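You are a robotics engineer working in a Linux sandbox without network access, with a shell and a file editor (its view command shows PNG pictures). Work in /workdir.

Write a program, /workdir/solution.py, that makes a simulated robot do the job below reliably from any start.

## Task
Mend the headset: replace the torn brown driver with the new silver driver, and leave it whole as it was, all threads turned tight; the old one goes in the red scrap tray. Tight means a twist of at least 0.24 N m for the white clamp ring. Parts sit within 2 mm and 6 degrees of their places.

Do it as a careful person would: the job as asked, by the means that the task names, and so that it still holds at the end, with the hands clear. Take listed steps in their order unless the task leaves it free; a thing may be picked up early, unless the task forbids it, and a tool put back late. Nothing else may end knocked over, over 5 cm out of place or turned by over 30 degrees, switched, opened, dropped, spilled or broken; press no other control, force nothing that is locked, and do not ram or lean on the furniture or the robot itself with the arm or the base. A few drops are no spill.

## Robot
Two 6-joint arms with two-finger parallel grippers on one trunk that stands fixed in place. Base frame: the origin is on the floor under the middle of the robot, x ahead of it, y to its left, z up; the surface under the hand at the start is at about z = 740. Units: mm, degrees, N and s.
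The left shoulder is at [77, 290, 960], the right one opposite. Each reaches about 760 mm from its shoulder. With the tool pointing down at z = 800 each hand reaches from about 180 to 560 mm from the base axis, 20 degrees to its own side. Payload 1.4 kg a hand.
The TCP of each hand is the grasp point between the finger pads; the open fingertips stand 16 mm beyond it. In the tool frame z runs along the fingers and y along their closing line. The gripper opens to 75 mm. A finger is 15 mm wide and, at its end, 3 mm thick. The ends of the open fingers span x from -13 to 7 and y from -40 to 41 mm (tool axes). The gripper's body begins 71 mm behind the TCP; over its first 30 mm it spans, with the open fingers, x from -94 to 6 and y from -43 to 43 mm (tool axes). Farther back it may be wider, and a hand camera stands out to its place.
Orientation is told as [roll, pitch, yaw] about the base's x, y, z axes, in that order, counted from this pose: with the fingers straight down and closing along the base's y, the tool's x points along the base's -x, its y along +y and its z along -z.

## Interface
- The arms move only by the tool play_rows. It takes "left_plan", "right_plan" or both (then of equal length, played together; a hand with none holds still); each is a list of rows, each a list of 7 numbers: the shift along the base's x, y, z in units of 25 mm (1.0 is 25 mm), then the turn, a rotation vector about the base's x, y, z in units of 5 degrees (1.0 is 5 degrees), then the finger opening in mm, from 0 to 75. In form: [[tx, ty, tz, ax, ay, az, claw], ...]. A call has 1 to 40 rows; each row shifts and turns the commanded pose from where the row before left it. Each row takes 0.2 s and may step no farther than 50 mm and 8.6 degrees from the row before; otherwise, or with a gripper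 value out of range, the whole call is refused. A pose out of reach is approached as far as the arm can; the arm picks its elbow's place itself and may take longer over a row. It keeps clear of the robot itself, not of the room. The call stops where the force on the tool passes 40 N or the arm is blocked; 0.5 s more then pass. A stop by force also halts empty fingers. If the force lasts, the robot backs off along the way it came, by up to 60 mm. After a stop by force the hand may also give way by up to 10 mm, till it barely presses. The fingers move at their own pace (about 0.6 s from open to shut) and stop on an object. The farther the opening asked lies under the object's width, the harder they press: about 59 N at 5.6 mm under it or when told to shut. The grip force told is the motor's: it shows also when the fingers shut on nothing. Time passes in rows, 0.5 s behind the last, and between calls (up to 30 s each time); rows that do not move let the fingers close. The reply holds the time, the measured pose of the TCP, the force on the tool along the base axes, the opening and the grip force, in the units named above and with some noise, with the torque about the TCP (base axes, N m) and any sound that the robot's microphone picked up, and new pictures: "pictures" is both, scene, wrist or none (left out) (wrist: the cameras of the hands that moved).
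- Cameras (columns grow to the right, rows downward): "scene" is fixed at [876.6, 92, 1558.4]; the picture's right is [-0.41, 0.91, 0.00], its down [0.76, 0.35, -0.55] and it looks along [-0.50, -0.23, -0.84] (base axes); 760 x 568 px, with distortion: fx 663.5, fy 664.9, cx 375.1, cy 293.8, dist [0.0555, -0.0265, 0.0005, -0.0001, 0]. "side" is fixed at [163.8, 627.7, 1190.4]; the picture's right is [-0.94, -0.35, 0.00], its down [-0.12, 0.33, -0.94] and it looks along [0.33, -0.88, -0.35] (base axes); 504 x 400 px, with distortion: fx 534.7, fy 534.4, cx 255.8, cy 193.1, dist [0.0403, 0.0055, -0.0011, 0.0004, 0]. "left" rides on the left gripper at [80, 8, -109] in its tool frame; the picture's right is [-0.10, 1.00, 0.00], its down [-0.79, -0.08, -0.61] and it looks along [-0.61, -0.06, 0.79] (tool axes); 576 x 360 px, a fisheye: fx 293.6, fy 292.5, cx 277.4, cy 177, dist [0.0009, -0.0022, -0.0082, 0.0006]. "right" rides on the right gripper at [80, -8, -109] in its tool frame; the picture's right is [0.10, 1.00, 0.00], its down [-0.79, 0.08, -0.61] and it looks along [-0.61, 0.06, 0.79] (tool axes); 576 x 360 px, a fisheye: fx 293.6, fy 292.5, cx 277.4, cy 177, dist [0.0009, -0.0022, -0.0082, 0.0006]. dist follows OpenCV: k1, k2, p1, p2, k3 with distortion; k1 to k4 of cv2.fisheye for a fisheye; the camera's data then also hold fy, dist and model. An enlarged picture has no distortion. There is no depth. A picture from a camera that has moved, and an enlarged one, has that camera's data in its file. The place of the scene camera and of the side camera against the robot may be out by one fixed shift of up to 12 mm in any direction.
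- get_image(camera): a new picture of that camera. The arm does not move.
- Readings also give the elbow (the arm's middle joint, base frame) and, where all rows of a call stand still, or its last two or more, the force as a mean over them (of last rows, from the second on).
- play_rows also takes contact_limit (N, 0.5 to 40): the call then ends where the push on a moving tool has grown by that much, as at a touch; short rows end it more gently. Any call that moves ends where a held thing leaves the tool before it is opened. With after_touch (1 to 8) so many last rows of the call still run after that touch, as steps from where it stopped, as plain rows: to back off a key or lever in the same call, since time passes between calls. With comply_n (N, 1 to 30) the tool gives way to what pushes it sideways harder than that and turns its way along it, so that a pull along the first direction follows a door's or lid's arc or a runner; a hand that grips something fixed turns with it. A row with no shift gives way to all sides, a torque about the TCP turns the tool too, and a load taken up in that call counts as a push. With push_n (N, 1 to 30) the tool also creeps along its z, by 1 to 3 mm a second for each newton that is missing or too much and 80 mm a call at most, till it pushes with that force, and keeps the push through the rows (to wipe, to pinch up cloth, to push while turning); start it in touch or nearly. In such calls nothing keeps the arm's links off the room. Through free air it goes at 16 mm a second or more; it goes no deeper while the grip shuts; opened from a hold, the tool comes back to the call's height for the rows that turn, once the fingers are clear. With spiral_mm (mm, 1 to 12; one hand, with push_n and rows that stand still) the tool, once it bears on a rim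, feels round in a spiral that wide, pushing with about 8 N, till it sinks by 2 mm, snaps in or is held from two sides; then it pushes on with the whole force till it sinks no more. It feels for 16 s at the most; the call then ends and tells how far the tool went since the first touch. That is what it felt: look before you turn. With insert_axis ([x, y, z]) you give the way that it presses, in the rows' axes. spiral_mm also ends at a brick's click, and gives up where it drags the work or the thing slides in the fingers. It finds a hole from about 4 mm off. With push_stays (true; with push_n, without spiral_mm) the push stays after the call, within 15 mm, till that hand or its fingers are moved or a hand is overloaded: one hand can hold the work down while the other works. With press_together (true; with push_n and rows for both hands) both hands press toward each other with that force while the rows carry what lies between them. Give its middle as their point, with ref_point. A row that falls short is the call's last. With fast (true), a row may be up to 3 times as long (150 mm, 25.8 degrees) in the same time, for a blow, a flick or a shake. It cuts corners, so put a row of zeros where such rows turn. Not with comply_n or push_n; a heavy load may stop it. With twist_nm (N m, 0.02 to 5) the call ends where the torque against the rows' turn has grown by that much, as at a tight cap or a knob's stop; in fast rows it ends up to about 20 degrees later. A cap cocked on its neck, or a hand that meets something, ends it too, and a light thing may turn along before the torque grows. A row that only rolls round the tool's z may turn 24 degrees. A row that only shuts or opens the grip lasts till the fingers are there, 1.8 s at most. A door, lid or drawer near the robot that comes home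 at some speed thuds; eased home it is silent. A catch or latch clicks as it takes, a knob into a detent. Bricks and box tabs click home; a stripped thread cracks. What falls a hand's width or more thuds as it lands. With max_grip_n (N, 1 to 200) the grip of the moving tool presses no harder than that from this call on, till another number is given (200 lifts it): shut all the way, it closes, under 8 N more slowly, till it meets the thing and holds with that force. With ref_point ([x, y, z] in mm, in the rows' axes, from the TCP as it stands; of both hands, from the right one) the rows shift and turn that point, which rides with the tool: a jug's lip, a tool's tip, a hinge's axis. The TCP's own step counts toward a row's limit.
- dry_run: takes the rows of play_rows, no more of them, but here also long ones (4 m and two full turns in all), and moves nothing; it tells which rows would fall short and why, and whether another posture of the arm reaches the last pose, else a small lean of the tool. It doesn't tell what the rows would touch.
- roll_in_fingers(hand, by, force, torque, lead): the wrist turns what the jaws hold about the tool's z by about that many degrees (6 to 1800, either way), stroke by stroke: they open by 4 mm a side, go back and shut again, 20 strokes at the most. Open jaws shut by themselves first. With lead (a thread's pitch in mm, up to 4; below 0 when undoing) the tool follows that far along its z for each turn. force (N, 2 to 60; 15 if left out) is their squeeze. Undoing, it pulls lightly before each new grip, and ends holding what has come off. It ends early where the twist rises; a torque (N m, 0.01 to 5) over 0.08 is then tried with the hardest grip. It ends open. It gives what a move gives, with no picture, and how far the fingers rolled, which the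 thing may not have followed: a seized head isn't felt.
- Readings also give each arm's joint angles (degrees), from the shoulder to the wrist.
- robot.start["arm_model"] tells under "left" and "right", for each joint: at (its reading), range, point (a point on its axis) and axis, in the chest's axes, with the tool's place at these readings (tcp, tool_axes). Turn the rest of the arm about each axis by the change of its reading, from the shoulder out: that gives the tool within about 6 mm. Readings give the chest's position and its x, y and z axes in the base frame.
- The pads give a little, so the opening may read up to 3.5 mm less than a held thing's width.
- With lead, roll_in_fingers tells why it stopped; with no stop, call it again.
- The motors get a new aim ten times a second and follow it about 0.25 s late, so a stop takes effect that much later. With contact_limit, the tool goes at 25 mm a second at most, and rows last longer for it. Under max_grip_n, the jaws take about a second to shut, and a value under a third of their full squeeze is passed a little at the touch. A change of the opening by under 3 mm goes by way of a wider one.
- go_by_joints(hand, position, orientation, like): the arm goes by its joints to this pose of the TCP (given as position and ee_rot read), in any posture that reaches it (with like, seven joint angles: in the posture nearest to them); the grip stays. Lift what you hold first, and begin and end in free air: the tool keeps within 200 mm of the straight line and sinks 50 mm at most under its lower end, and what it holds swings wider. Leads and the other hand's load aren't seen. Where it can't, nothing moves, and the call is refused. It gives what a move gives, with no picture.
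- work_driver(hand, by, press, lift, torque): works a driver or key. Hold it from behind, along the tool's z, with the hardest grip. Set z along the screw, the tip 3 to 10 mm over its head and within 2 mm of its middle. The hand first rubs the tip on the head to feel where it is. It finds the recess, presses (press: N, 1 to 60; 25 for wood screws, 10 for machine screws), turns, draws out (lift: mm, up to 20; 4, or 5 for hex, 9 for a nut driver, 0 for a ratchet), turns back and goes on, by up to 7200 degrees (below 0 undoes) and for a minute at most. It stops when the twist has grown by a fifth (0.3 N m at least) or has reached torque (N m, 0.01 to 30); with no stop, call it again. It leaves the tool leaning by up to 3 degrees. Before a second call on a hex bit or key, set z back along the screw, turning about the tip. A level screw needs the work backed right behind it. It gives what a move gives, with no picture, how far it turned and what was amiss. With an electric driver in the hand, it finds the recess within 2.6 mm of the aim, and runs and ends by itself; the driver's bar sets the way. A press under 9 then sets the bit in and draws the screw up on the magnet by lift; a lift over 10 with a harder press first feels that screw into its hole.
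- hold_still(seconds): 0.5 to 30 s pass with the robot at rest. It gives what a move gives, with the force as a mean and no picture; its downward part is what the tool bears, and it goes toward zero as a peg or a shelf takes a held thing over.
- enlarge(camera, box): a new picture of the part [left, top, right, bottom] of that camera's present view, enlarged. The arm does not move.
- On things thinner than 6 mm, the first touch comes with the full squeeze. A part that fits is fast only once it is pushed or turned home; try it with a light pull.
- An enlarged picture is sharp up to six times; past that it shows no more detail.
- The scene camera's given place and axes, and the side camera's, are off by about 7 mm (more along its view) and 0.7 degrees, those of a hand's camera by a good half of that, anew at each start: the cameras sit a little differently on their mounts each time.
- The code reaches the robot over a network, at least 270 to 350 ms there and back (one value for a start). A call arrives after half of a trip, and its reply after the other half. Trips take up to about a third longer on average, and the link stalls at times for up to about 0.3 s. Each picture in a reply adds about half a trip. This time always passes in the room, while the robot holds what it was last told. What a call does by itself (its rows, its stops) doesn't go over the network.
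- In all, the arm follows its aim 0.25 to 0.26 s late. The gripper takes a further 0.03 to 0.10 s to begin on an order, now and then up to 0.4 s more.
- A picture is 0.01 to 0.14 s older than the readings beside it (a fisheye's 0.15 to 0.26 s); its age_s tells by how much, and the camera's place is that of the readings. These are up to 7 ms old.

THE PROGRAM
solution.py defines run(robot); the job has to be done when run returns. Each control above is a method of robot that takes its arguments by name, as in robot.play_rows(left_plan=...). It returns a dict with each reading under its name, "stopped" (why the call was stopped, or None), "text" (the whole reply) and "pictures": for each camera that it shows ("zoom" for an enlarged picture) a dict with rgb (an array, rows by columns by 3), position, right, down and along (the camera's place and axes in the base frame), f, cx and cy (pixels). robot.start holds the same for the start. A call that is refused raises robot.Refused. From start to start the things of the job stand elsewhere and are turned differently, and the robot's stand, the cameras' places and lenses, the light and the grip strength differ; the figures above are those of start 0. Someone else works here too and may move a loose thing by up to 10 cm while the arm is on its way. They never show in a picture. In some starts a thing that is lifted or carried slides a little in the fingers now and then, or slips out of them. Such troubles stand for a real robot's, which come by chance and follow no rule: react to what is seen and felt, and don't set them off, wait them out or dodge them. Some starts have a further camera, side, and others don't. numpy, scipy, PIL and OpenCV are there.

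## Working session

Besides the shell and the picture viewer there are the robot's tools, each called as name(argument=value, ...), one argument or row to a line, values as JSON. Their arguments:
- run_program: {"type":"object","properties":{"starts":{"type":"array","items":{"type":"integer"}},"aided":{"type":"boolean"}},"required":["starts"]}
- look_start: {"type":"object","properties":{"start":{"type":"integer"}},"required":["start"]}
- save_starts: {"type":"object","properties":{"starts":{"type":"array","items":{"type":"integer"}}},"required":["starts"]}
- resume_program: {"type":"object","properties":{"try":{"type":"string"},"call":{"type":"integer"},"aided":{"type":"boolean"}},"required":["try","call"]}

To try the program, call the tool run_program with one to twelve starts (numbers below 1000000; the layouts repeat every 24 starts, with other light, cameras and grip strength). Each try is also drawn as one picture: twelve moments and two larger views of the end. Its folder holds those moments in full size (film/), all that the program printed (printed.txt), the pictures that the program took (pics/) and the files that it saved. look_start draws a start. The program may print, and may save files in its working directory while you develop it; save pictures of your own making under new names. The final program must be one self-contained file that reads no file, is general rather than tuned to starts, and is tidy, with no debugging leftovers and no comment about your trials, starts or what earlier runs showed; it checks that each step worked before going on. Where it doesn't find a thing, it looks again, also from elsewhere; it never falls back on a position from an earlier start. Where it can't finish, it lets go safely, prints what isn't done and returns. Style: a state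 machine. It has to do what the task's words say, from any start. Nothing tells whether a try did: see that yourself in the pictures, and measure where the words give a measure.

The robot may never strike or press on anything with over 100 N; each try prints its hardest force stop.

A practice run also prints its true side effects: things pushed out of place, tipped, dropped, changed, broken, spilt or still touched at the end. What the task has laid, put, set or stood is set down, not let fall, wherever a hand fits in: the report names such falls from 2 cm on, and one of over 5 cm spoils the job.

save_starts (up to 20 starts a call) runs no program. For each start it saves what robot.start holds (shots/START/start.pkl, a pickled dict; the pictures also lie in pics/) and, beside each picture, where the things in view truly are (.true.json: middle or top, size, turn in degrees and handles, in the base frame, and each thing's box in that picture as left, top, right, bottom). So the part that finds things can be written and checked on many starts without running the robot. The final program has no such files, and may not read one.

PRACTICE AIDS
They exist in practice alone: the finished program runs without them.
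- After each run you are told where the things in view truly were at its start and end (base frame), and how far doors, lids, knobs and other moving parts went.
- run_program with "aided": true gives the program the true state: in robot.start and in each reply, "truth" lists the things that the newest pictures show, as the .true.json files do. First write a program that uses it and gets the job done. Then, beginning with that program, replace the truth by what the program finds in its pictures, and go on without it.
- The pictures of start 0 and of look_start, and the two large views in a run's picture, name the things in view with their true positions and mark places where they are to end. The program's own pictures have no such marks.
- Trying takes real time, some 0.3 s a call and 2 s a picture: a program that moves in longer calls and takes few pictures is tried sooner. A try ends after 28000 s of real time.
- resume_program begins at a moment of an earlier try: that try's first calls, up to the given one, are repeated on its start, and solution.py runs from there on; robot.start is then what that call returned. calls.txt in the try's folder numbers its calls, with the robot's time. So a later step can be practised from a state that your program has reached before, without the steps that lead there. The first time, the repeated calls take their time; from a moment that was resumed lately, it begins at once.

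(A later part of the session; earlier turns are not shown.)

```bash
cd /workdir/dev; wc -l src/*; cat src/c_parts.py
```

```text
  357 src/a_base.py
  406 src/b_hand.py
  398 src/c_parts.py
  959 src/d_job.py
 2120 total

# ---------------------------------------------------------------- the parts

def warm(view):
    return np.minimum(view.warmth, 1.0)


def bright(view):
    return view.light


def dark(view):
    return -view.light


def white(view):
    return view.light - 1.5 * np.abs(view.warmth - 0.5)


@dataclass(frozen=True)
class Edge:
    """Where one of some colour measures drops as one leaves a round part.

    The edge is the silhouette of some circles (radius, height under the top), or of the hole they
    enclose, between two angles counted from the side that faces the camera.
    """
    measures: tuple
    circles: tuple
    arc: tuple = (0, 180)
    hole: bool = False

    def drop(self, view, inside, outside):
        images = [view.measured(measure) for measure in self.measures]
        return np.max([sample(image, inside) - sample(image, outside) for image in images], axis=0)


@dataclass(frozen=True)
class Looks:
    """A part's edges and the colour of a circle on its top; fine edges or holes, if any, serve from close by."""
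    edges: tuple
    face_radius: float
    face_warmth: tuple
    face_light: tuple
    fine_edges: tuple = ()
    holes_depth: float = None


@dataclass(frozen=True, eq=False)
class Part:
    name: str
    radius: float
    height: float
    seat: float      # height of its top when it sits in the cup
    entry: float     # from this far above its seat on, it may meet the cup
    width: float     # what the fingers read when they hold it
    opening: float   # finger opening to go round it
    depth: float     # how far under its top the tip goes
    force: float
    looks: Looks
    aside: float = 0.0   # the grip's distance from its axis
    upright: "Part" = None   # for a part that lies upside down, the same part the right way up

    @property
    def kind(self):
        return self.upright or self

    def upturned(self, depth, **changes):
        looks = replace(self.looks, **changes)
        return replace(self, name=f"upturned {self.name}", depth=depth, looks=looks, upright=self)

    def rise(self, top):
        """How far it is above the ground with its top at this place; 0 within what the camera can tell."""
        rise = top[2] - ground(top) - self.height
        return rise if abs(rise) > min(5, 0.4 * self.height) else 0


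def rounding(radius, side):
    """Circles that make up the rounded top of the pad."""
    return tuple((radius + side * 9.5 * np.sin(a), 9.5 * (np.cos(a) - 1)) for a in np.radians(range(0, 91, 10)))


PAD = Part("ear pad", radius=47.3, height=31.5, seat=57.7, entry=10, width=18.3, opening=36, depth=11, force=25,
           aside=38,
           looks=Looks((Edge((warm, dark), rounding(37.75, 1), (85, 180)),
                        Edge((bright,), ((46.75, -21.2),), (0, 50)),
                        Edge((warm, dark), rounding(38.3, -1), (0, 60), hole=True)),
                       37.5, (0.15, 0.8), (-1.2, 0.7)))
RING = Part("clamp ring", radius=27, height=15, seat=42.0, entry=11, width=52.6, opening=66, depth=8, force=30,
            looks=Looks((Edge((white,), ((26.9, -0.4), (27.1, -15.2))),
                         Edge((white,), ((17.5, -0.2), (17.6, -1.8)), hole=True)),
                        22.0, (0.25, 0.75), (-0.7, 1.3)))
GRILLE = Part("grille", radius=22.5, height=5.9, seat=39.9, entry=7.5, width=43.6, opening=58, depth=3.6, force=15,
              looks=Looks((Edge((warm,), ((22.05, 0.2),), (90, 180)), Edge((bright,), ((22.27, -0.75),), (0, 80))),
                          19.0, (0.8, 1.9), (-1.0, 1.3), holes_depth=0))
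OLD_DRIVER = Part("torn driver", radius=20, height=16, seat=38.7, entry=6, width=38.8, opening=54, depth=3.6, force=12,
                  looks=Looks((Edge((warm,), ((18.35, 0.3),), (0, 90)), Edge((warm,), ((18.6, -0.35),), (90, 180))),
                              16.0, (0.6, 1.6), (-2.6, 0.45)))
NEW_DRIVER = Part("new driver", radius=20, height=16, seat=38.7, entry=6, width=38.8, opening=54, depth=3.6, force=12,
                  looks=Looks((Edge((bright,), ((17.95, 0.4),), (0, 90)), Edge((bright,), ((18.15, -0.35),), (90, 180)),
                               Edge((dark,), ((19.5, 0.3), (19.7, -8.1)))),
                              12.5, (0.15, 0.8), (-0.7, 1.3),
                              (Edge((bright,), ((18.27, -0.35),), (90, 180)), Edge((dark,), ((8.95, -1.3),), (0, 70)),
                               Edge((bright,), ((8.95, -1.3),), (115, 180)))))
DRIVERS = (OLD_DRIVER, NEW_DRIVER)

UPTURNED = [RING.upturned(8, face_radius=25.4,
                          edges=(RING.looks.edges[0],
                                 Edge((white,), ((24.0, 0), (17.5, -13.2), (17.6, -15)), hole=True))),
            GRILLE.upturned(3.6, holes_depth=4.6),
            *(driver.upturned(12, face_radius=6.5, face_warmth=(0.15, 0.8), face_light=(-0.7, 1.3), fine_edges=(),
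                              edges=(Edge((bright, warm), ((10, -0.3),), (70, 180)),
                                     Edge((warm, dark), ((19.7, -8), (19.7, -16)))))
              for driver in DRIVERS)]

# How a part that has fallen may lie: its axis, how far it is raised by what is under it, and how far off.
STRAY_AXES = [UP] + [rotation(lean * way)[:, 2] for lean, step in ((16, 6), (32, 4)) for way in CIRCLE[::step]]
STRAY_RISES = np.array([2, 18, 34])
STRAY_RANGE = 130

# From afar the whole headset is told by the copper that shows in the middle of its pad.
HEADSET_LOOKS = replace(PAD.looks, edges=(Edge((warm,), ((16.5, GRILLE.seat - PAD.seat),)),))


@dataclass
class Sighting:
    """A part as seen: the middle of its top, its axis, and the line of sight to it.

    The distance along the line of sight is the least certain, so what is known of the part's place
    is used to fix it.
    """
    part: Part
    top: np.ndarray
    axis: np.ndarray
    ray: np.ndarray
    quality: float

    def __post_init__(self):
        self.ray = self.ray / np.linalg.norm(self.ray)

    def at_height(self, z):
        return self.top + self.ray * (z - self.top[2]) / self.ray[2]

    @property
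    def lean(self):
        return float(np.degrees(np.arccos(min(1.0, self.axis[2]))))

    def lies_flat(self, within):
        return self.lean < within and self.part.rise(self.top) == 0


def edge_points(edge, view, top, axes=np.eye(3)):
    """Points on an edge, in the part's axes, and the directions that lead off the part in the view."""
    camera = axes.T @ (view.position - top)
    angles = np.arange(edge.arc[0] + 2.5, edge.arc[1], 5)
    angles = np.radians(heading(camera) + np.r_[angles, -angles])
    outward = np.c_[np.cos(angles), np.sin(angles), 0 * angles]
    points = np.array([radius * outward + z * UP for radius, z in edge.circles])
    across = np.cross(np.cross(UP, outward), camera - points.mean(0))
    across *= (-1 if edge.hole else 1) / np.linalg.norm(across, axis=1, keepdims=True)
    return points[(points * across).sum(2).argmax(0), np.arange(len(angles))], across


def face_matches(view, looks, top, axes=np.eye(3)):
    pixels = view.project(top + looks.face_radius * CIRCLE @ axes.T)
    pixels = pixels[sample(view.clear, pixels) > 0.9]
    warmth, light = sample(view.warmth, pixels), sample(view.light, pixels)
    fitting = ((looks.face_warmth[0] < warmth) & (warmth < looks.face_warmth[1])
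               & (looks.face_light[0] < light) & (light < looks.face_light[1]))
    return len(pixels) >= 12 and fitting.mean() > 0.65


def scan(view, edges, middle, reach, step):
    """The place within reach of middle, at its height, where these edges stand out best."""
    offsets = np.arange(-reach, reach + 0.01, step)
    tops = (middle + plane_points(offsets, offsets, 0)).reshape(-1, 1, 3)
    votes = []
    for edge in edges:
        points, across = (rows[::2] for rows in edge_points(edge, view, middle))
        inside, outside = [view.project(tops + points + side * 0.7 * step * across) for side in (-1, 1)]
        shown = sample(view.clear, inside) * sample(view.clear, outside)
        votes.append(np.clip(edge.drop(view, inside, outside) / 0.35, -0.5, 1) * shown)
    score = np.hstack(votes).mean(1)
    return score.max(), tops[score.argmax(), 0]


def likenesses(view, looks, middle, reach, step, axes):
    """For each of these axes, the best place near middle that has the right colour: (score, top, axis)."""
    for axis in axes:
        level = view.levelled(axis, middle)
        score, top = scan(level, looks.edges, middle, reach, step)
        if score > 0.25 and face_matches(level, looks, top):
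            yield score, middle + leaning(axis) @ (top - middle), axis


def fit_part(view, part, guess, reach=9.0, axis=UP):
    """The part, with its top within reach of the guess and its axis near this one; or None."""
    level, turn = view.levelled(axis, guess), leaning(axis)
    seen = (fit_edges if part.looks.holes_depth is None else fit_holes)(level, part, guess, reach)
    return seen and replace(seen, top=guess + turn @ (seen.top - guess), axis=turn @ seen.axis, ray=turn @ seen.ray)


def fit_stray(view, part, guess, reach=18.0):
    """The part near the line of sight to the guess, at any lean and on whatever it lies; or None."""
    middles = [view.on_plane(view.project(guess), z) for z in guess[2] + np.array([-16, 0, 16])]
    trials = [trial for middle in middles for trial in likenesses(view, part.looks, middle, reach, 2, STRAY_AXES)]
    trials.sort(key=lambda trial: -trial[0])
    sightings = [fit_part(view, part, top, 3, axis) for _, top, axis in trials[:10]]
    return likeliest(seen for seen in sightings if seen and 0 <= part.rise(seen.top) < 55)


def likeliest(sightings):
    """The best of these sightings, if any; of equal ones, the more level and the lower."""
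    return max(filter(None, sightings), default=None,
               key=lambda seen: seen.quality - (seen.lean + 5 * seen.top[2]) / 1000)


def sides(part):
    return [part, *(upturned for upturned in UPTURNED if upturned.upright is part)]


def fit_edges(view, part, guess, reach):
    """A nearly level part from its fine edges if it is close by and they show, else from its plain ones; or None."""
    close_by = part.looks.fine_edges and np.linalg.norm(guess - view.position) < 200
    seen = match_edges(view, part, guess, reach, part.looks.fine_edges) if close_by else None
    return seen or match_edges(view, part, guess, reach)


def match_edges(view, part, guess, reach, fine_edges=()):
    top = scan(view, part.looks.edges + fine_edges, guess, reach, 1.5)[1]
    doubt = np.array([20, 20, 4, 8, 8])
    blur = max(0.3, 1.2 / view.pixels_per_mm(top))

    def pose(change):
        return top + change[:3], rotation([change[3], change[4], 0])

    change, quality = np.zeros(5), 0.0
    for window in (3.0, 2.0, 1.0, 1.0):
        place, axes = pose(change)
        window += blur
        offsets = np.linspace(-window, window, 41)
        rows, shown = [], 0
        for edge in fine_edges or part.looks.edges:
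            points, across = edge_points(edge, view, place, axes)
            pixels, steps, _ = line_normals(view, place + points @ axes.T, across @ axes.T)
            line = pixels[:, None] + offsets[:, None] * steps[:, None]
            drop = edge.drop(view, line - blur * steps[:, None], line + blur * steps[:, None])
            weights = np.maximum(drop - 0.8 * drop.max(1, keepdims=True), 0) + 1e-9
            weights *= np.abs(offsets - offsets[drop.argmax(1), None]) < 1.5 * blur
            seen = pixels + (weights @ offsets / weights.sum(1))[:, None] * steps
            clear = sample(view.clear, line).min(1) > 0.9
            shown += clear.sum()
            rows.append(np.c_[points, seen, steps / (steps ** 2).sum(1, keepdims=True)][clear & (drop.max(1) > 0.1)])
        rows = np.vstack(rows)
        if len(rows) < 20:
            return None

        def residuals(change):
            place, axes = pose(change)
            misses = ((view.project(place + rows[:, :3] @ axes.T) - rows[:, 3:5]) * rows[:, 5:]).sum(1)
            return np.r_[robust(misses / (0.25 * window)), change / doubt]

        fit = least_squares(residuals, change, max_nfev=25)
        change, quality = fit.x, (np.abs(fit.fun[:-5]) < 1).sum() / shown
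    place, axes = pose(change)
    if quality < 0.55 or not face_matches(view, part.looks, place, axes):
        return None
    return Sighting(part, place, axes[:, 2], place - view.position, quality)


def round_marks(view, mask, z, radii, roundness):
    """Middles of the mask's round patches, taken to lie at height z, with a radius in this range."""
    marks = []
    for outline in cv2.findContours(mask.astype(np.uint8), cv2.RETR_LIST, cv2.CHAIN_APPROX_NONE)[0]:
        rim = view.on_plane(outline[:, 0], z)
        middle = (rim.max(0) + rim.min(0)) / 2
        spokes = np.linalg.norm(rim - middle, axis=1)
        outer = len(rim) >= 12 and cv2.contourArea(outline, oriented=True) < 0
        if outer and radii[0] < spokes.mean() < radii[1] and spokes.std() < roundness * spokes.mean():
            marks.append(middle)
    return np.reshape(marks, (-1, 3))


GRILLE_HOLES = np.vstack([np.zeros(3), 6.43 * CIRCLE[::6], 12.66 * CIRCLE[::3]])


def fit_holes(view, part, guess, reach):
    """The nearly level grille from the pattern of its holes, or None."""
    guess = guess - part.looks.holes_depth * UP
    face = cv2.medianBlur(view.rgb, int(10 * view.pixels_per_mm(guess)) | 1)
    contrast = np.abs(np.log((cv2.GaussianBlur(view.rgb, (0, 0), 1) + 8.0) / (face + 8.0))).max(2)
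    holes = []
    for least in (0.2, 0.4, 0.7):
        marks = round_marks(view, contrast > least, guess[2], (1.1, 3.0), 0.3)
        holes += [mark for mark in marks if all(apart(mark, hole) > 2.5 for hole in holes)]
    holes = np.array(holes)
    middles = [hole for hole in holes if apart(hole, guess) < reach + 5]
    if len(holes) < 10 or not middles:
        return None

    def misses(pose):
        points = pose[:3] + GRILLE_HOLES @ (rotation([*pose[3:5], 0]) @ rotation(pose[5] * UP)).T
        gaps = view.on_plane(view.project(points), guess[2])[:, None, :2] - holes[:, :2]
        return gaps[np.arange(len(points)), np.linalg.norm(gaps, axis=2).argmin(1)].ravel()

    poses = sorted(([*middle, 0, 0, turn] for middle in middles for turn in range(0, 60, 6)),
                   key=lambda pose: np.abs(misses(np.array(pose))).sum())
    fit = min((least_squares(misses, pose, loss="cauchy", f_scale=0.3) for pose in poses[:4]), key=lambda fit: fit.cost)
    quality = np.mean(np.hypot(fit.fun[::2], fit.fun[1::2]) < 0.4)
    if quality < 0.5:
        return None
    axis = rotation([*fit.x[3:5], 0])[:, 2]
    return Sighting(part, fit.x[:3] + part.looks.holes_depth * axis, axis, fit.x[:3] - view.position, quality)


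def search(view, looks, heights, fallen=None):
    """Places on the mat, then round it, where a part's top may be at about these heights; best first.

    Near the place where it has fallen, if it has, it may lean.
    """
    found = []
    tiles = [plane_points(np.arange(-175, 176, 50), np.arange(-425, 426, 50), z).reshape(-1, 3) for z in heights]
    for middle in np.vstack(tiles):
        pixels = view.project(middle + plane_points(*[np.arange(-30, 31, 6)] * 2, 0))
        if sample((view.clear > 0) & ~view.mat, pixels).mean() > 0.04:
            axes = STRAY_AXES if fallen is not None and apart(middle, fallen) < STRAY_RANGE else [UP]
            found += likenesses(view, looks, middle, 25, 2.5, axes)
    places = []
    for _, top, _ in sorted(found, key=lambda entry: (-ground(entry[1]), -entry[0])):
        if not any(in_line(view, top, other) for other in places):
            places.append(top)
    return places


def in_line(view, a, b):
    """Whether two points show at nearly the same place in a view."""
    return np.linalg.norm(view.project(a) - view.project(b)) < 15 * view.pixels_per_mm(a)


DOT_CIRCLE, DOT_HEIGHT, DOT_COUNT = 32.0, 25.6, 12


def fit_cup(view, guess):
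    """The cup's axis from the white dots on its baffle, with z = how far it is lifted; or None."""
    grey = cv2.GaussianBlur(view.rgb.astype(np.float32).mean(2), (0, 0), 1)
    size = int(7 * view.pixels_per_mm(at(guess, DOT_HEIGHT))) | 1
    around = cv2.morphologyEx(grey, cv2.MORPH_OPEN, cv2.getStructuringElement(cv2.MORPH_ELLIPSE, (size, size)))
    peak = cv2.dilate(grey, np.ones((size // 2, size // 2)))
    marks = round_marks(view, (grey > 1.5 * around + 8) & (grey > (peak + around) / 2), DOT_HEIGHT, (1.6, 2.9), 0.12)
    middles = (guess + plane_points(*[np.arange(-15, 15.1, 0.5)] * 2, 0)).reshape(-1, 3)[:, :2]
    misses = np.abs(np.linalg.norm(marks[:, :2] - middles[:, None], axis=2) - DOT_CIRCLE)
    best = np.minimum(misses, 1.5).sum(1).argmin()
    middle, dots = middles[best], marks[misses[best] < 1.5]
    if len(dots) < 4:
        return None
    angles = np.arctan2(dots[:, 1] - middle[1], dots[:, 0] - middle[0])
    pitch = 2 * np.pi / DOT_COUNT
    phase = np.angle(np.exp(1j * DOT_COUNT * angles).sum()) / DOT_COUNT
    angles = np.round((angles - phase) / pitch) * pitch

    def residuals(x):
        ring = DOT_CIRCLE * np.c_[np.cos(angles + x[3]), np.sin(angles + x[3]), 0 * angles]
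        return (view.on_plane(view.project(x[:3] + DOT_HEIGHT * UP + ring), DOT_HEIGHT) - dots)[:, :2].ravel()

    fit = least_squares(residuals, [*middle, 0, phase], loss="soft_l1", f_scale=0.2, x_scale=[1, 1, 1, 0.03])
    return fit.x[:3] if np.median(np.abs(fit.fun)) < 0.4 else None


TRAY_HALF, TRAY_HEIGHT, TRAY_FLOOR = np.array([55.0, 42.5]), 22.0, 4.0


def red(view):
    logs = np.log(cv2.GaussianBlur(view.rgb.astype(np.float32), (0, 0), 1) + 4)
    return (view.warmth > 0.75) & (logs[..., 0] - 2 * logs[..., 1] + logs[..., 2] > 0.25)


@dataclass
class Tray:
    middle: np.ndarray
    axes: np.ndarray

    def is_filled(self, view):
        """Whether as much as a driver's top, which is not red, shows between the tray's walls."""
        inside = plane_points(*[np.arange(-half, half + 1) for half in TRAY_HALF - 5], TRAY_HEIGHT - 2)
        pixels = view.project(self.middle + inside @ self.axes.T)
        return sample(~red(view) & (view.clear > 0), pixels).sum() > 0.65 * np.pi * OLD_DRIVER.radius ** 2


def find_tray(view):
    """The red tray, or None.  Its footprint is red both at its foot and at its rim."""
    votes = np.where(red(view), 1.0, -1.0) * view.clear

    def evidence(points):
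        return np.min([sample(votes, view.project(points + z * UP)) for z in (1, TRAY_HEIGHT - 1)], axis=0)

    middle = np.zeros(3)
    for reach, cell in ((520, 8), (110, 2.5)):
        score, axes, middle = best_rectangle(evidence, TRAY_HALF - 2, middle, reach, cell)
    return Tray(at(middle, ground(middle)), axes) if score > 0.3 else None
```

```bash
cd /workdir/dev; sed -n 1,520p src/d_job.py
```

```text
# ---------------------------------------------------------------- room on the mat

class Room:
    """A map of the free space over the mat: what the bare mat was seen through."""

    CELL = 4
    POINTS = plane_points(np.arange(-156, 157, CELL), np.arange(-396, 397, CELL), 0)
    LAYERS = POINTS + np.arange(0, 25, CELL)[:, None, None, None] * UP

    def __init__(self):
        self.free = np.zeros(self.LAYERS.shape[:3], bool)

    def near(self, place, radius):
        return np.linalg.norm(self.POINTS[..., :2] - place[:2], axis=-1) < radius

    def add(self, view):
        self.free |= sample(view.bare, view.project(self.LAYERS)) > 0.9

    def renew(self, views):
        """Believe these views, wherever they reach, over what was seen before."""
        for view in views:
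            self.free &= sample(cv2.erode(view.clear, np.ones((5, 5))), view.project(self.LAYERS)) < 0.9
        for view in views:
            self.add(view)

    def revise(self, view, place, radius):
        """Take whatever this view shows round a place, other than the mat in any shade, as an obstacle."""
        covered = sample((view.clear > 0) & (view.warmth > 0.22), view.project(self.POINTS)) > 0.9
        self.free[0] &= ~(self.near(place, radius) & covered)

    def mark(self, place, radius, free):
        self.free[:, self.near(place, radius)] = free

    def clearances(self):
        blocked = (~self.free.all(0)).astype(np.uint8)
        blocked &= cv2.boxFilter(blocked, -1, (3, 3), normalize=False) > 1
        return self.CELL * cv2.distanceTransform(np.pad(1 - blocked, 1), cv2.DIST_L2, 5)[1:-1, 1:-1]

    def clearance(self, place):
        return float(sample(self.clearances(), self.cells(place[None]))[0])

    def cells(self, points):
        return (points[..., 1::-1] + MAT_HALF[::-1]) / self.CELL

    def crowding(self, points):
        """The share of these points that lies on something other than the mat or the table."""
        return float(sample(~self.free.all(0), self.cells(points)).mean())

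    def spot(self, least, wanted, cost, allowed):
        """The allowed place that costs least, counting in what it lacks of the wanted room."""
        places, clearances = self.POINTS[::2, ::2].reshape(-1, 3), self.clearances()[::2, ::2].ravel()
        costs = [cost(place) - 4 * min(room, wanted + 15) + 60 * max(wanted - room, 0) if room >= least else np.inf
                 for place, room in zip(places, clearances)]
        for index in np.argsort(costs)[:np.isfinite(costs).sum()]:
            if allowed(places[index]):
                return places[index]
        raise Setback("there is no free spot within reach")


# ---------------------------------------------------------------- picking and placing

TRAVEL_HEIGHT = 68
STRAY_HEIGHT = 105
HEADSET_HEIGHT = 34
THREAD_RISE = 3.5
THREAD_TURN = 765
RING_HOLE = 17.5
PRY_OPENING = 42
MOST_SEATING_TILT = 20
TIGHT_TWIST = 0.5
TAKING_TILT = 22


@dataclass
class Grip:
    """A part in the fingers: its top from the tip in tool axes, as it is and as the camera puts it."""
    part: Part
    tilt: float
    offset: np.ndarray
    seen_offset: np.ndarray
    lean: float

    @property
    def droop(self):
        """How much lower the part hangs because it leans."""
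        return self.part.radius * np.sin(np.radians(max(self.lean - 2, 0)))


def first(results):
    """The first of these results that is not None; the later ones are not worked out."""
    return next((result for result in results if result is not None), None)


class Bench:
    """The two hands, what is known of the things on the mat, and the skills to move them."""

    def __init__(self, robot):
        self.robot = robot
        self.heard = []
        self.hands = [Hand(robot, name, self.heard) for name in ("left", "right")]
        self.located = False
        self.worker, self.helper = self.hands
        self.room = Room()
        self.cup = self.nest = self.tray = None
        self.tilt = LEAST_TILT
        self.on_cup = {PAD, RING, GRILLE, OLD_DRIVER}
        self.places = {}   # the tops of the parts that lie loose
        self.lost = {}     # parts that have gone missing, and near which place
        self.tried = []    # the headings of the grips that have failed since the last good one

    # -- looking

    def locate_hands(self):
        """Find the mat, and each hand's true pose over it."""
        axes, origin = find_mat([View(self.robot.get_image(camera=name)["pictures"][name])
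                                 for name in ("scene", "left", "right")])
        for hand in self.hands:
            hand.set_mat(axes, origin)
            hand.calibrate()
            if not hand.localise(hand.view, doubt=80):
                raise Setback(f"the {hand.name} hand does not see the mat's grid")
            self.room.add(hand.view)
        self.square_up()
        self.located = True

    def square_up(self):
        """Take the mat's pose in the base frame from where both hands have found themselves."""
        left, right = self.hands
        axes = rotation([0, 0, heading(left.read_tip - right.read_tip) - heading(left.tip - right.tip)])
        origin = np.mean([hand.read_tip - axes @ hand.tip for hand in self.hands], axis=0)
        for hand in self.hands:
            pose = hand.pose()
            hand.set_mat(axes, origin)
            hand.correct(*pose)
        for hand in self.hands:
            hand.keep_off = self.other(hand).rest_pose()[0]

    @staticmethod
    def rest(hand):
        tip, axes = hand.rest_pose()
        if np.linalg.norm(tip - hand.tip) > 25:
            hand.rise_to(TRAVEL_HEIGHT)
            hand.claw = hand.claw if hand.grip else FULL_OPENING
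            hand.move(tip, axes, pace=25)

    def other(self, hand):
        return self.hands[hand is self.hands[0]]

    def survey(self):
        """Map the bare mat anew from both hands' rest poses."""
        for hand in self.hands:
            self.rest(hand)
        self.room.renew([hand.view for hand in self.hands if hand.look()])

    def overviews(self, hint):
        """Look from one place after another, nearest to the hint first; yields the hand that looks."""
        for hand in sorted(self.hands, key=lambda hand: apart(hand.pivot, hint)):
            self.rest(hand)
            if hand.look():
                yield hand
        targets = plane_points([-60, 90], [-300, -150, 0, 150, 300], 0).reshape(-1, 3)
        for target in sorted(targets, key=lambda target: apart(target, hint)):
            hand = min(self.hands, key=lambda hand: apart(hand.pivot, target))
            yaw = hand.outward(target)
            tip = at(hand.pivot + np.clip(apart(hand.pivot, target) - 90, 220, 400) * rotation([0, 0, yaw])[:, 0], 140)
            if hand.reaches(tip, yaw, LEAST_TILT, headroom=0):
                self.rest(self.other(hand))
                hand.rise_to(TRAVEL_HEIGHT)
                with suppress(Setback):
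                    hand.move(tip, attitude(yaw, LEAST_TILT))
                if hand.look():
                    yield hand

    def candidates(self, hand, part, heights, looks=None):
        """Where the hand's last view may show a part, other than where other parts are known to lie."""
        others = [top for other, top in self.places.items() if other is not part]
        return [place for place in search(hand.view, looks or part.looks, heights, self.lost.get(part.kind))
                if not any(in_line(hand.view, place, other) for other in others)]

    def spy(self, hand, part, z, looks=None):
        """The part's top, if the hand's last view shows it level anywhere at about this height."""
        for place in self.candidates(hand, part, [z], looks)[:3]:
            seen = fit_part(hand.zoom(place, part.radius + 25), part, place)
            if seen and abs(seen.top[2] - z) < 20 and seen.lean < 8:
                return seen.at_height(z)
        return None

    def spy_stray(self, hand, part):
        """Where the hand's last view seems to show a lost part, however it lies; the nearer places first."""
        sightings = []
        for side in sides(part):
            places = self.candidates(hand, side, side.height + STRAY_RISES)
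            near = [place for place in places if apart(place, self.lost[part]) < STRAY_RANGE]
            for place in map(np.array, dict.fromkeys(map(tuple, near[:3] + places[:2]))):
                sightings.append(fit_stray(hand.zoom(place, side.radius + 30), side, place))
        sightings = [seen for seen in sightings if seen and seen.quality > 0.65]
        return sorted(sightings, key=lambda seen: apart(seen.top, self.lost[part]) / 500 - seen.quality)

    def find(self, part):
        """Where a loose part lies: where it was last seen, or else by a search."""
        if part not in self.places:
            top = first(self.spy(hand, part, part.height) for hand in self.overviews(self.helper.pivot))
            if top is None:
                self.lose(part, np.zeros(3), "is not to be seen")
            self.places[part] = top
        return self.places[part]

    def lose(self, part, place, how):
        """Note that a part has gone missing near a place, and break off the step."""
        self.on_cup.discard(part)
        self.places.pop(part, None)
        self.lost[part] = place
        raise Setback(f"the {part.name} {how}")

    def find_tray(self):
        self.tray = first(find_tray(hand.view) for hand in self.overviews(self.helper.pivot))
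        if self.tray is None:
            raise Setback("the scrap tray is not to be seen")

    def nearest_hand(self, place):
        """The hand that works at a place with the least tilt, and that tilt."""
        hand = min(self.hands, key=lambda hand: (hand.least_tilt(place), apart(hand.pivot, place)))
        if np.isinf(hand.least_tilt(place)):
            raise Setback("no hand reaches there")
        return hand, hand.least_tilt(place)

    def tray_is_filled(self):
        """Look into the tray from right over it."""
        for _ in range(2):
            hand, tilt = self.nearest_hand(self.tray.middle + TRAY_HEIGHT * UP)
            self.rest(self.other(hand))
            hand.claw = FULL_OPENING
            hand.hover(at(self.tray.middle, 72), attitude(hand.outward(self.tray.middle), tilt), TRAVEL_HEIGHT)
            tray = find_tray(hand.view)
            if tray and apart(tray.middle, self.tray.middle) < 25:
                return tray.is_filled(hand.view)
            self.find_tray()
        return False

    def see_cup(self, hand):
        """Zoom in on the cup and take its axis anew if its dots show; gives the view and its lift."""
        view = hand.zoom(at(self.cup, 38), 52)
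        cup = fit_cup(view, self.cup)
        if cup is None:
            return view, None
        self.cup = at(cup, 0)
        return view, cup[2]

    def see_on_cup(self, hand, part):
        view = hand.zoom(at(self.cup, 48), 62) if part is PAD else self.see_cup(hand)[0]
        return fit_part(view, part, at(self.cup, part.seat + 1))

    @staticmethod
    def see_held(hand, grip):
        """Follow a part that has slid or tipped in the fingers."""
        top = hand.tip + hand.axes @ grip.offset
        view = hand.zoom(top - 4 * UP, grip.part.radius + 12)
        seen = fit_part(view, grip.part, top) or fit_stray(view, grip.part, top, 10)
        if seen is None:
            raise Setback(f"the {grip.part.name} is not seen in the fingers")
        grip.lean = seen.lean
        slide = seen.top - hand.tip - hand.axes @ grip.seen_offset
        if np.linalg.norm(np.cross(slide, seen.ray)) > 0.5 or np.linalg.norm(slide) > 3:
            grip.offset = grip.offset + hand.axes.T @ slide
            grip.seen_offset = grip.seen_offset + hand.axes.T @ slide

    # -- gripping

    @staticmethod
    def grip_point(part, top, axes, depth):
        """Where the tip goes; a little past the axis, as a leaning finger is lowest at its near corner."""
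        ahead = np.cross(axes[:, 1], UP)
        return top + part.aside * axes[:, 1] + 1.5 * ahead - depth * UP

    def close_on(self, hand, part, see, axes, tilt, depth, tolerance=2.5, fit=fit_part):
        """From a hover, go down round the part that see() finds and shut on it.

        A hand that sinks too deep comes up again, and stops short the next time.
        """
        goal = self.grip_point(part, see(), axes, depth)
        hand.align(goal, axes)
        hand.descend(goal, above=depth + 9)
        hand.look()
        top = see()
        goal = self.grip_point(part, top, axes, depth)
        for short in (0, 1.5, 2.5):
            hand.descend(goal, above=depth + 3.5)
            if not hand.centre(goal, tolerance):
                raise Setback(f"the fingers do not come over the {part.name}")
            hand.descend(goal + short * UP, stall=3)
            hand.relax(0.5)
            if hand.tip[2] > goal[2] - max(2.2, 0.7 * depth):
                break
            hand.rise_to(top[2] + 9, pace=6)
            hand.align(goal, axes)
        if hand.tip[2] > top[2] - 0.45 * part.depth or apart(hand.tip, goal) > 4:
            raise Setback(f"the fingers do not get round the {part.name}")
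        hand.shut(part.force)
        hand.look()
        seen = fit(hand.zoom(top - 4 * UP, part.radius + 12), part, top, 9)
        if seen is None:
            raise Setback(f"the {part.name} has moved in the fingers")
        if abs(hand.opening - part.width) > 2.5 + 0.1 * seen.lean:
            raise Setback(f"the fingers read {hand.opening:.1f} mm on the {part.name}")
        self.tried.clear()
        offsets = [hand.axes.T @ (point - hand.tip) for point in (seen.at_height(top[2]), seen.top)]
        return Grip(part, tilt, *offsets, seen.lean)

    def free_yaw(self, hand, part, top, tilt, axis=UP):
        """The heading, within reach, at which the fingers close level on a part and have room round it."""
        self.room.mark(top, part.radius + 4, True)
        half = part.opening / 2
        prints = np.vstack([plane_points(range(-10, 23, 4), part.aside + side * (half + np.arange(0, 10, 3)), 0)
                            for side in (-1, 1)])
        outward = hand.outward(top)

        def cost(turn):
            axes = rotation([0, 0, outward + turn])
            return (200 * self.room.crowding(top + prints @ axes.T) + 1500 * abs(axes[:, 1] @ axis) + abs(turn) / 3
                    + 60 * sum(abs(wrap(outward + turn - yaw)) < 25 for yaw in self.tried))

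        turns = sorted(range(-90, 91, 10), key=cost)
        self.tried.append(outward + next((turn for turn in turns if hand.reaches(top, outward + turn, tilt, 40)), 0))
        return self.tried[-1]

    def pick_up(self, hand, part, tilt, depth):
        """Take a loose part from where it lies flat."""
        top = self.find(part)

        def see():
            guess = self.places[part]
            seen = fit_part(hand.zoom(guess - 4 * UP, part.radius + 18), part, guess, reach=12)
            if seen is None or not seen.lies_flat(within=7):
                self.lose(part, guess, "no longer lies where it did")
            self.places[part] = seen.at_height(part.height + ground(seen.top))
            return self.places[part]

        self.rest(self.other(hand))
        hand.claw = part.opening
        yaw = hand.outward(top)
        hand.hover(self.grip_point(part, top, attitude(yaw, tilt), -30), attitude(yaw, tilt), TRAVEL_HEIGHT)
        top = see()
        self.room.add(hand.view)
        best = self.free_yaw(hand, part, top, tilt)
        axes = attitude(best, tilt)
        if abs(best - yaw) > 5:
            hand.hover(self.grip_point(part, top, axes, -30), axes, 0)
        hand.grip = self.close_on(hand, part, see, axes, tilt, depth)
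        del self.places[part]

    def retrieve(self, part):
        """Search for a lost part from one place after another, and go up to whatever looks like it."""
        for watcher in self.overviews(self.lost[part]):
            for glimpse in self.spy_stray(watcher, part)[:2]:
                seen = None
                with suppress(Setback):
                    hand, tilt = self.nearest_hand(glimpse.top)
                    self.rest(self.other(hand))
                    self.hover_over(hand, glimpse, hand.outward(glimpse.top), tilt)
                    view = hand.zoom(glimpse.top - 4 * UP, part.radius + 22)
                    seen = likeliest(fit_stray(view, side, glimpse.top) for side in sides(part))
                if seen and seen.quality > 0.65:
                    return self.set_right(hand, seen, tilt)
        raise Setback(f"the {part.name} is not to be seen")

    def hover_over(self, hand, seen, yaw, tilt):
        hand.claw, axes = seen.part.opening, attitude(yaw, tilt)
        hand.hover(self.grip_point(seen.part, seen.top, axes, -40), axes, TRAVEL_HEIGHT)
        return axes

    @staticmethod
    def follow(hand, seen):
        """A function that sees this part, which may lean, anew each time and gives its top."""
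        def see():
            nonlocal seen
            part = seen.part
            seen = fit_stray(hand.zoom(seen.top - 4 * UP, part.radius + 22), part, seen.top)
            if seen is None:
                raise Setback(f"the {part.name} is not where it seemed to be")
            return seen.top
        return see

    def set_right(self, hand, seen, tilt):
        """Note where a part has been found.  One that leans, lies on something or is upturned is laid out anew."""
        part, top = seen.part, seen.top
        self.lost[part.kind] = top
        if seen.lies_flat(within=4.5) and not part.upright:
            self.room.mark(top, part.radius + 3, False)
            self.places[part] = seen.at_height(part.height + ground(top))
        elif apart(top, self.cup) < 6 and top[2] < part.seat + 7 and seen.lean < 8 and not part.upright:
            self.on_cup.add(part)
        else:
            axes = self.hover_over(hand, seen, self.free_yaw(hand, part, top, tilt, seen.axis), tilt)
            depth = min(part.depth + 4 * (part is not PAD), top[2] - ground(top) - 3)
            hand.grip = self.close_on(hand, part, self.follow(hand, seen), axes, tilt, depth, fit=fit_stray)
        del self.lost[part.kind]
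        if part.upright:
            hand = self.turn_over(hand)
        if hand.grip:
            self.park(hand)

    def turn_over(self, giver):
        """Pass an upturned part to the other hand, which takes it by its top; gives that hand.

        The hands point at each other high over the mat.  Each is steered in a frame in which it
        points down at a part that lies a little above the ground.
        """
        taker, part = self.other(giver), giver.grip.part.upright
        middle, top = np.array([490, -30 * giver.side, TABLE_HEIGHT + 225]), (35 + part.height / 2) * UP
        frames = [rotation([0, 0, 10 * giver.side]) @ rotation([-90 * hand.side, 0, 0]) for hand in (giver, taker)]

        def sweep_back():
            for hand in sorted(self.hands, key=lambda hand: hand.grip is not None):
                hand.sweep(*hand.rest_pose())

        for hand in self.hands:
            self.rest(hand)
        with ExitStack() as cleanup:
            cleanup.callback(sweep_back)
            for hand, frame in zip((giver, taker), frames):
                cleanup.enter_context(hand.framed(frame, middle - 35 * frame[:, 2]))
            axes = attitude(0, giver.grip.tilt)
            giver.sweep(top - axes @ giver.grip.offset, axes)
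            taker.claw, axes = part.opening + 6, attitude(-65 * giver.side, TAKING_TILT)
            taker.sweep(top + 70 * UP, axes)
            cleanup.callback(lambda: self.let_go(giver if taker.grip else taker, part.opening + 6, top[2] + 50))
            taker.nudge(-30 * UP, pace=11, rest=1)
            taker.look()
            seen = fit_stray(taker.zoom(top, part.radius + 35), part, top, 30)
            if seen is None:
                raise Setback(f"the {part.name} is not seen in the other hand")
            axes = leaning(seen.axis) @ axes
            taker.grip = self.close_on(taker, part, self.follow(taker, seen), axes, TAKING_TILT, part.depth + 1,
                                       fit=fit_stray)
        taker.look()
        self.see_held(taker, taker.grip)
        return taker

    def hover_over_cup(self, part, yaw=0, aside=0.0):
        hand = self.worker
        self.rest(self.helper)
        axes = attitude(hand.outward(self.cup) + yaw, self.tilt)
        clearance = TRAVEL_HEIGHT if apart(hand.tip, self.cup) > 15 else part.seat + 10
        hand.hover(at(self.cup, part.seat + 24) + aside * axes[:, 1], axes, clearance)
        return axes

    @property
    def pad_fast(self):
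        """The pad pops when it comes loose and snaps when it goes home; a pull on it tells the same."""
        return next((sound == "snap" for sound in self.heard[::-1] if sound in ("pop", "snap")), True)

    def pry_pad(self):
        """Lever the pad out of its snap, which holds more than the headset weighs.

        One fingertip stands inside the clamp ring and keeps the cup down.  The other finger grips
        the pad's outside and lifts it as the hand rolls towards the headband.
        """
        hand = self.worker
        hand.claw = PRY_OPENING
        side = np.sign(self.cup @ attitude(hand.outward(self.cup), 0)[:, 1])
        aside = side * (PAD.radius + RING_HOLE) / 2
        axes = self.hover_over_cup(PAD, aside=aside)
        seen = self.see_on_cup(hand, PAD)
        if seen is None:
            elsewhere = self.spy(hand, PAD, PAD.seat, HEADSET_LOOKS)
            if elsewhere is None and self.nest is not None:
                self.lose(PAD, self.cup, "has left the cup")
            self.cup = self.cup if elsewhere is None else at(elsewhere, 0)
            raise Setback("the ear pad is not where the cup was seen")
        self.cup = at(seen.top, 0)
        self.nest = self.cup if self.nest is None else self.nest
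        if seen.top[2] > PAD.seat + 3:
            return
        goal = at(self.cup, GRILLE.seat) + aside * axes[:, 1] + 4 * hand.ahead
        hand.align(goal, axes)
        hand.descend(goal, above=PAD.seat + 3 - GRILLE.seat)
        hand.look()
        hand.centre(goal, 2)
        hand.descend(goal, stall=4)
        if hand.tip[2] > RING.seat + 2:
            raise Setback("the fingers do not get round the ear pad")
        hand.nudge(-12 * UP, pace=4)
        hand.shut(200)
        for _ in range(4):
            was_fast = self.pad_fast
            hand.nudge(np.zeros(3), 5 * side * hand.ahead, rest=1)
            if not was_fast or hand.opening < PAD.width + 4:
                break
        hand.open(PRY_OPENING)
        hand.rise_to(PAD.seat + 8, pace=6)

    def cup_stays(self, hand, part):
        """Whether the cup has stayed in its nest now that the part is lifted."""
        hand.look()
        view, lift = self.see_cup(hand)
        if part is not PAD:
            return lift is not None and lift < 1.5
        grille = fit_part(view, GRILLE, at(self.cup, GRILLE.seat + 2))
        return grille is None or grille.top[2] < GRILLE.seat + 2.8

    def take_off(self, part):
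        """Lift a part off the cup; tells whether it came."""
        hand, was_loose = self.worker, not self.pad_fast
        hand.claw = 45 if part in DRIVERS else part.opening
        axes = self.hover_over_cup(part, aside=part.aside)
        sightings = [self.see_on_cup(hand, part)]
        if sightings[0] is None:
            self.lose(part, self.cup, "is not seen on the cup")

        def see():
            seen = sightings.pop() if sightings else self.see_on_cup(hand, part)
            if seen is None:
                raise Setback(f"the {part.name} is out of sight")
            if part is PAD:
                self.cup = at(seen.top, 0)
            seated = part is not PAD and seen.lean < 4 and apart(seen.at_height(part.seat), self.cup) < 1.5
            return seen.at_height(part.seat) if seated else seen.top

        def snapped():
```

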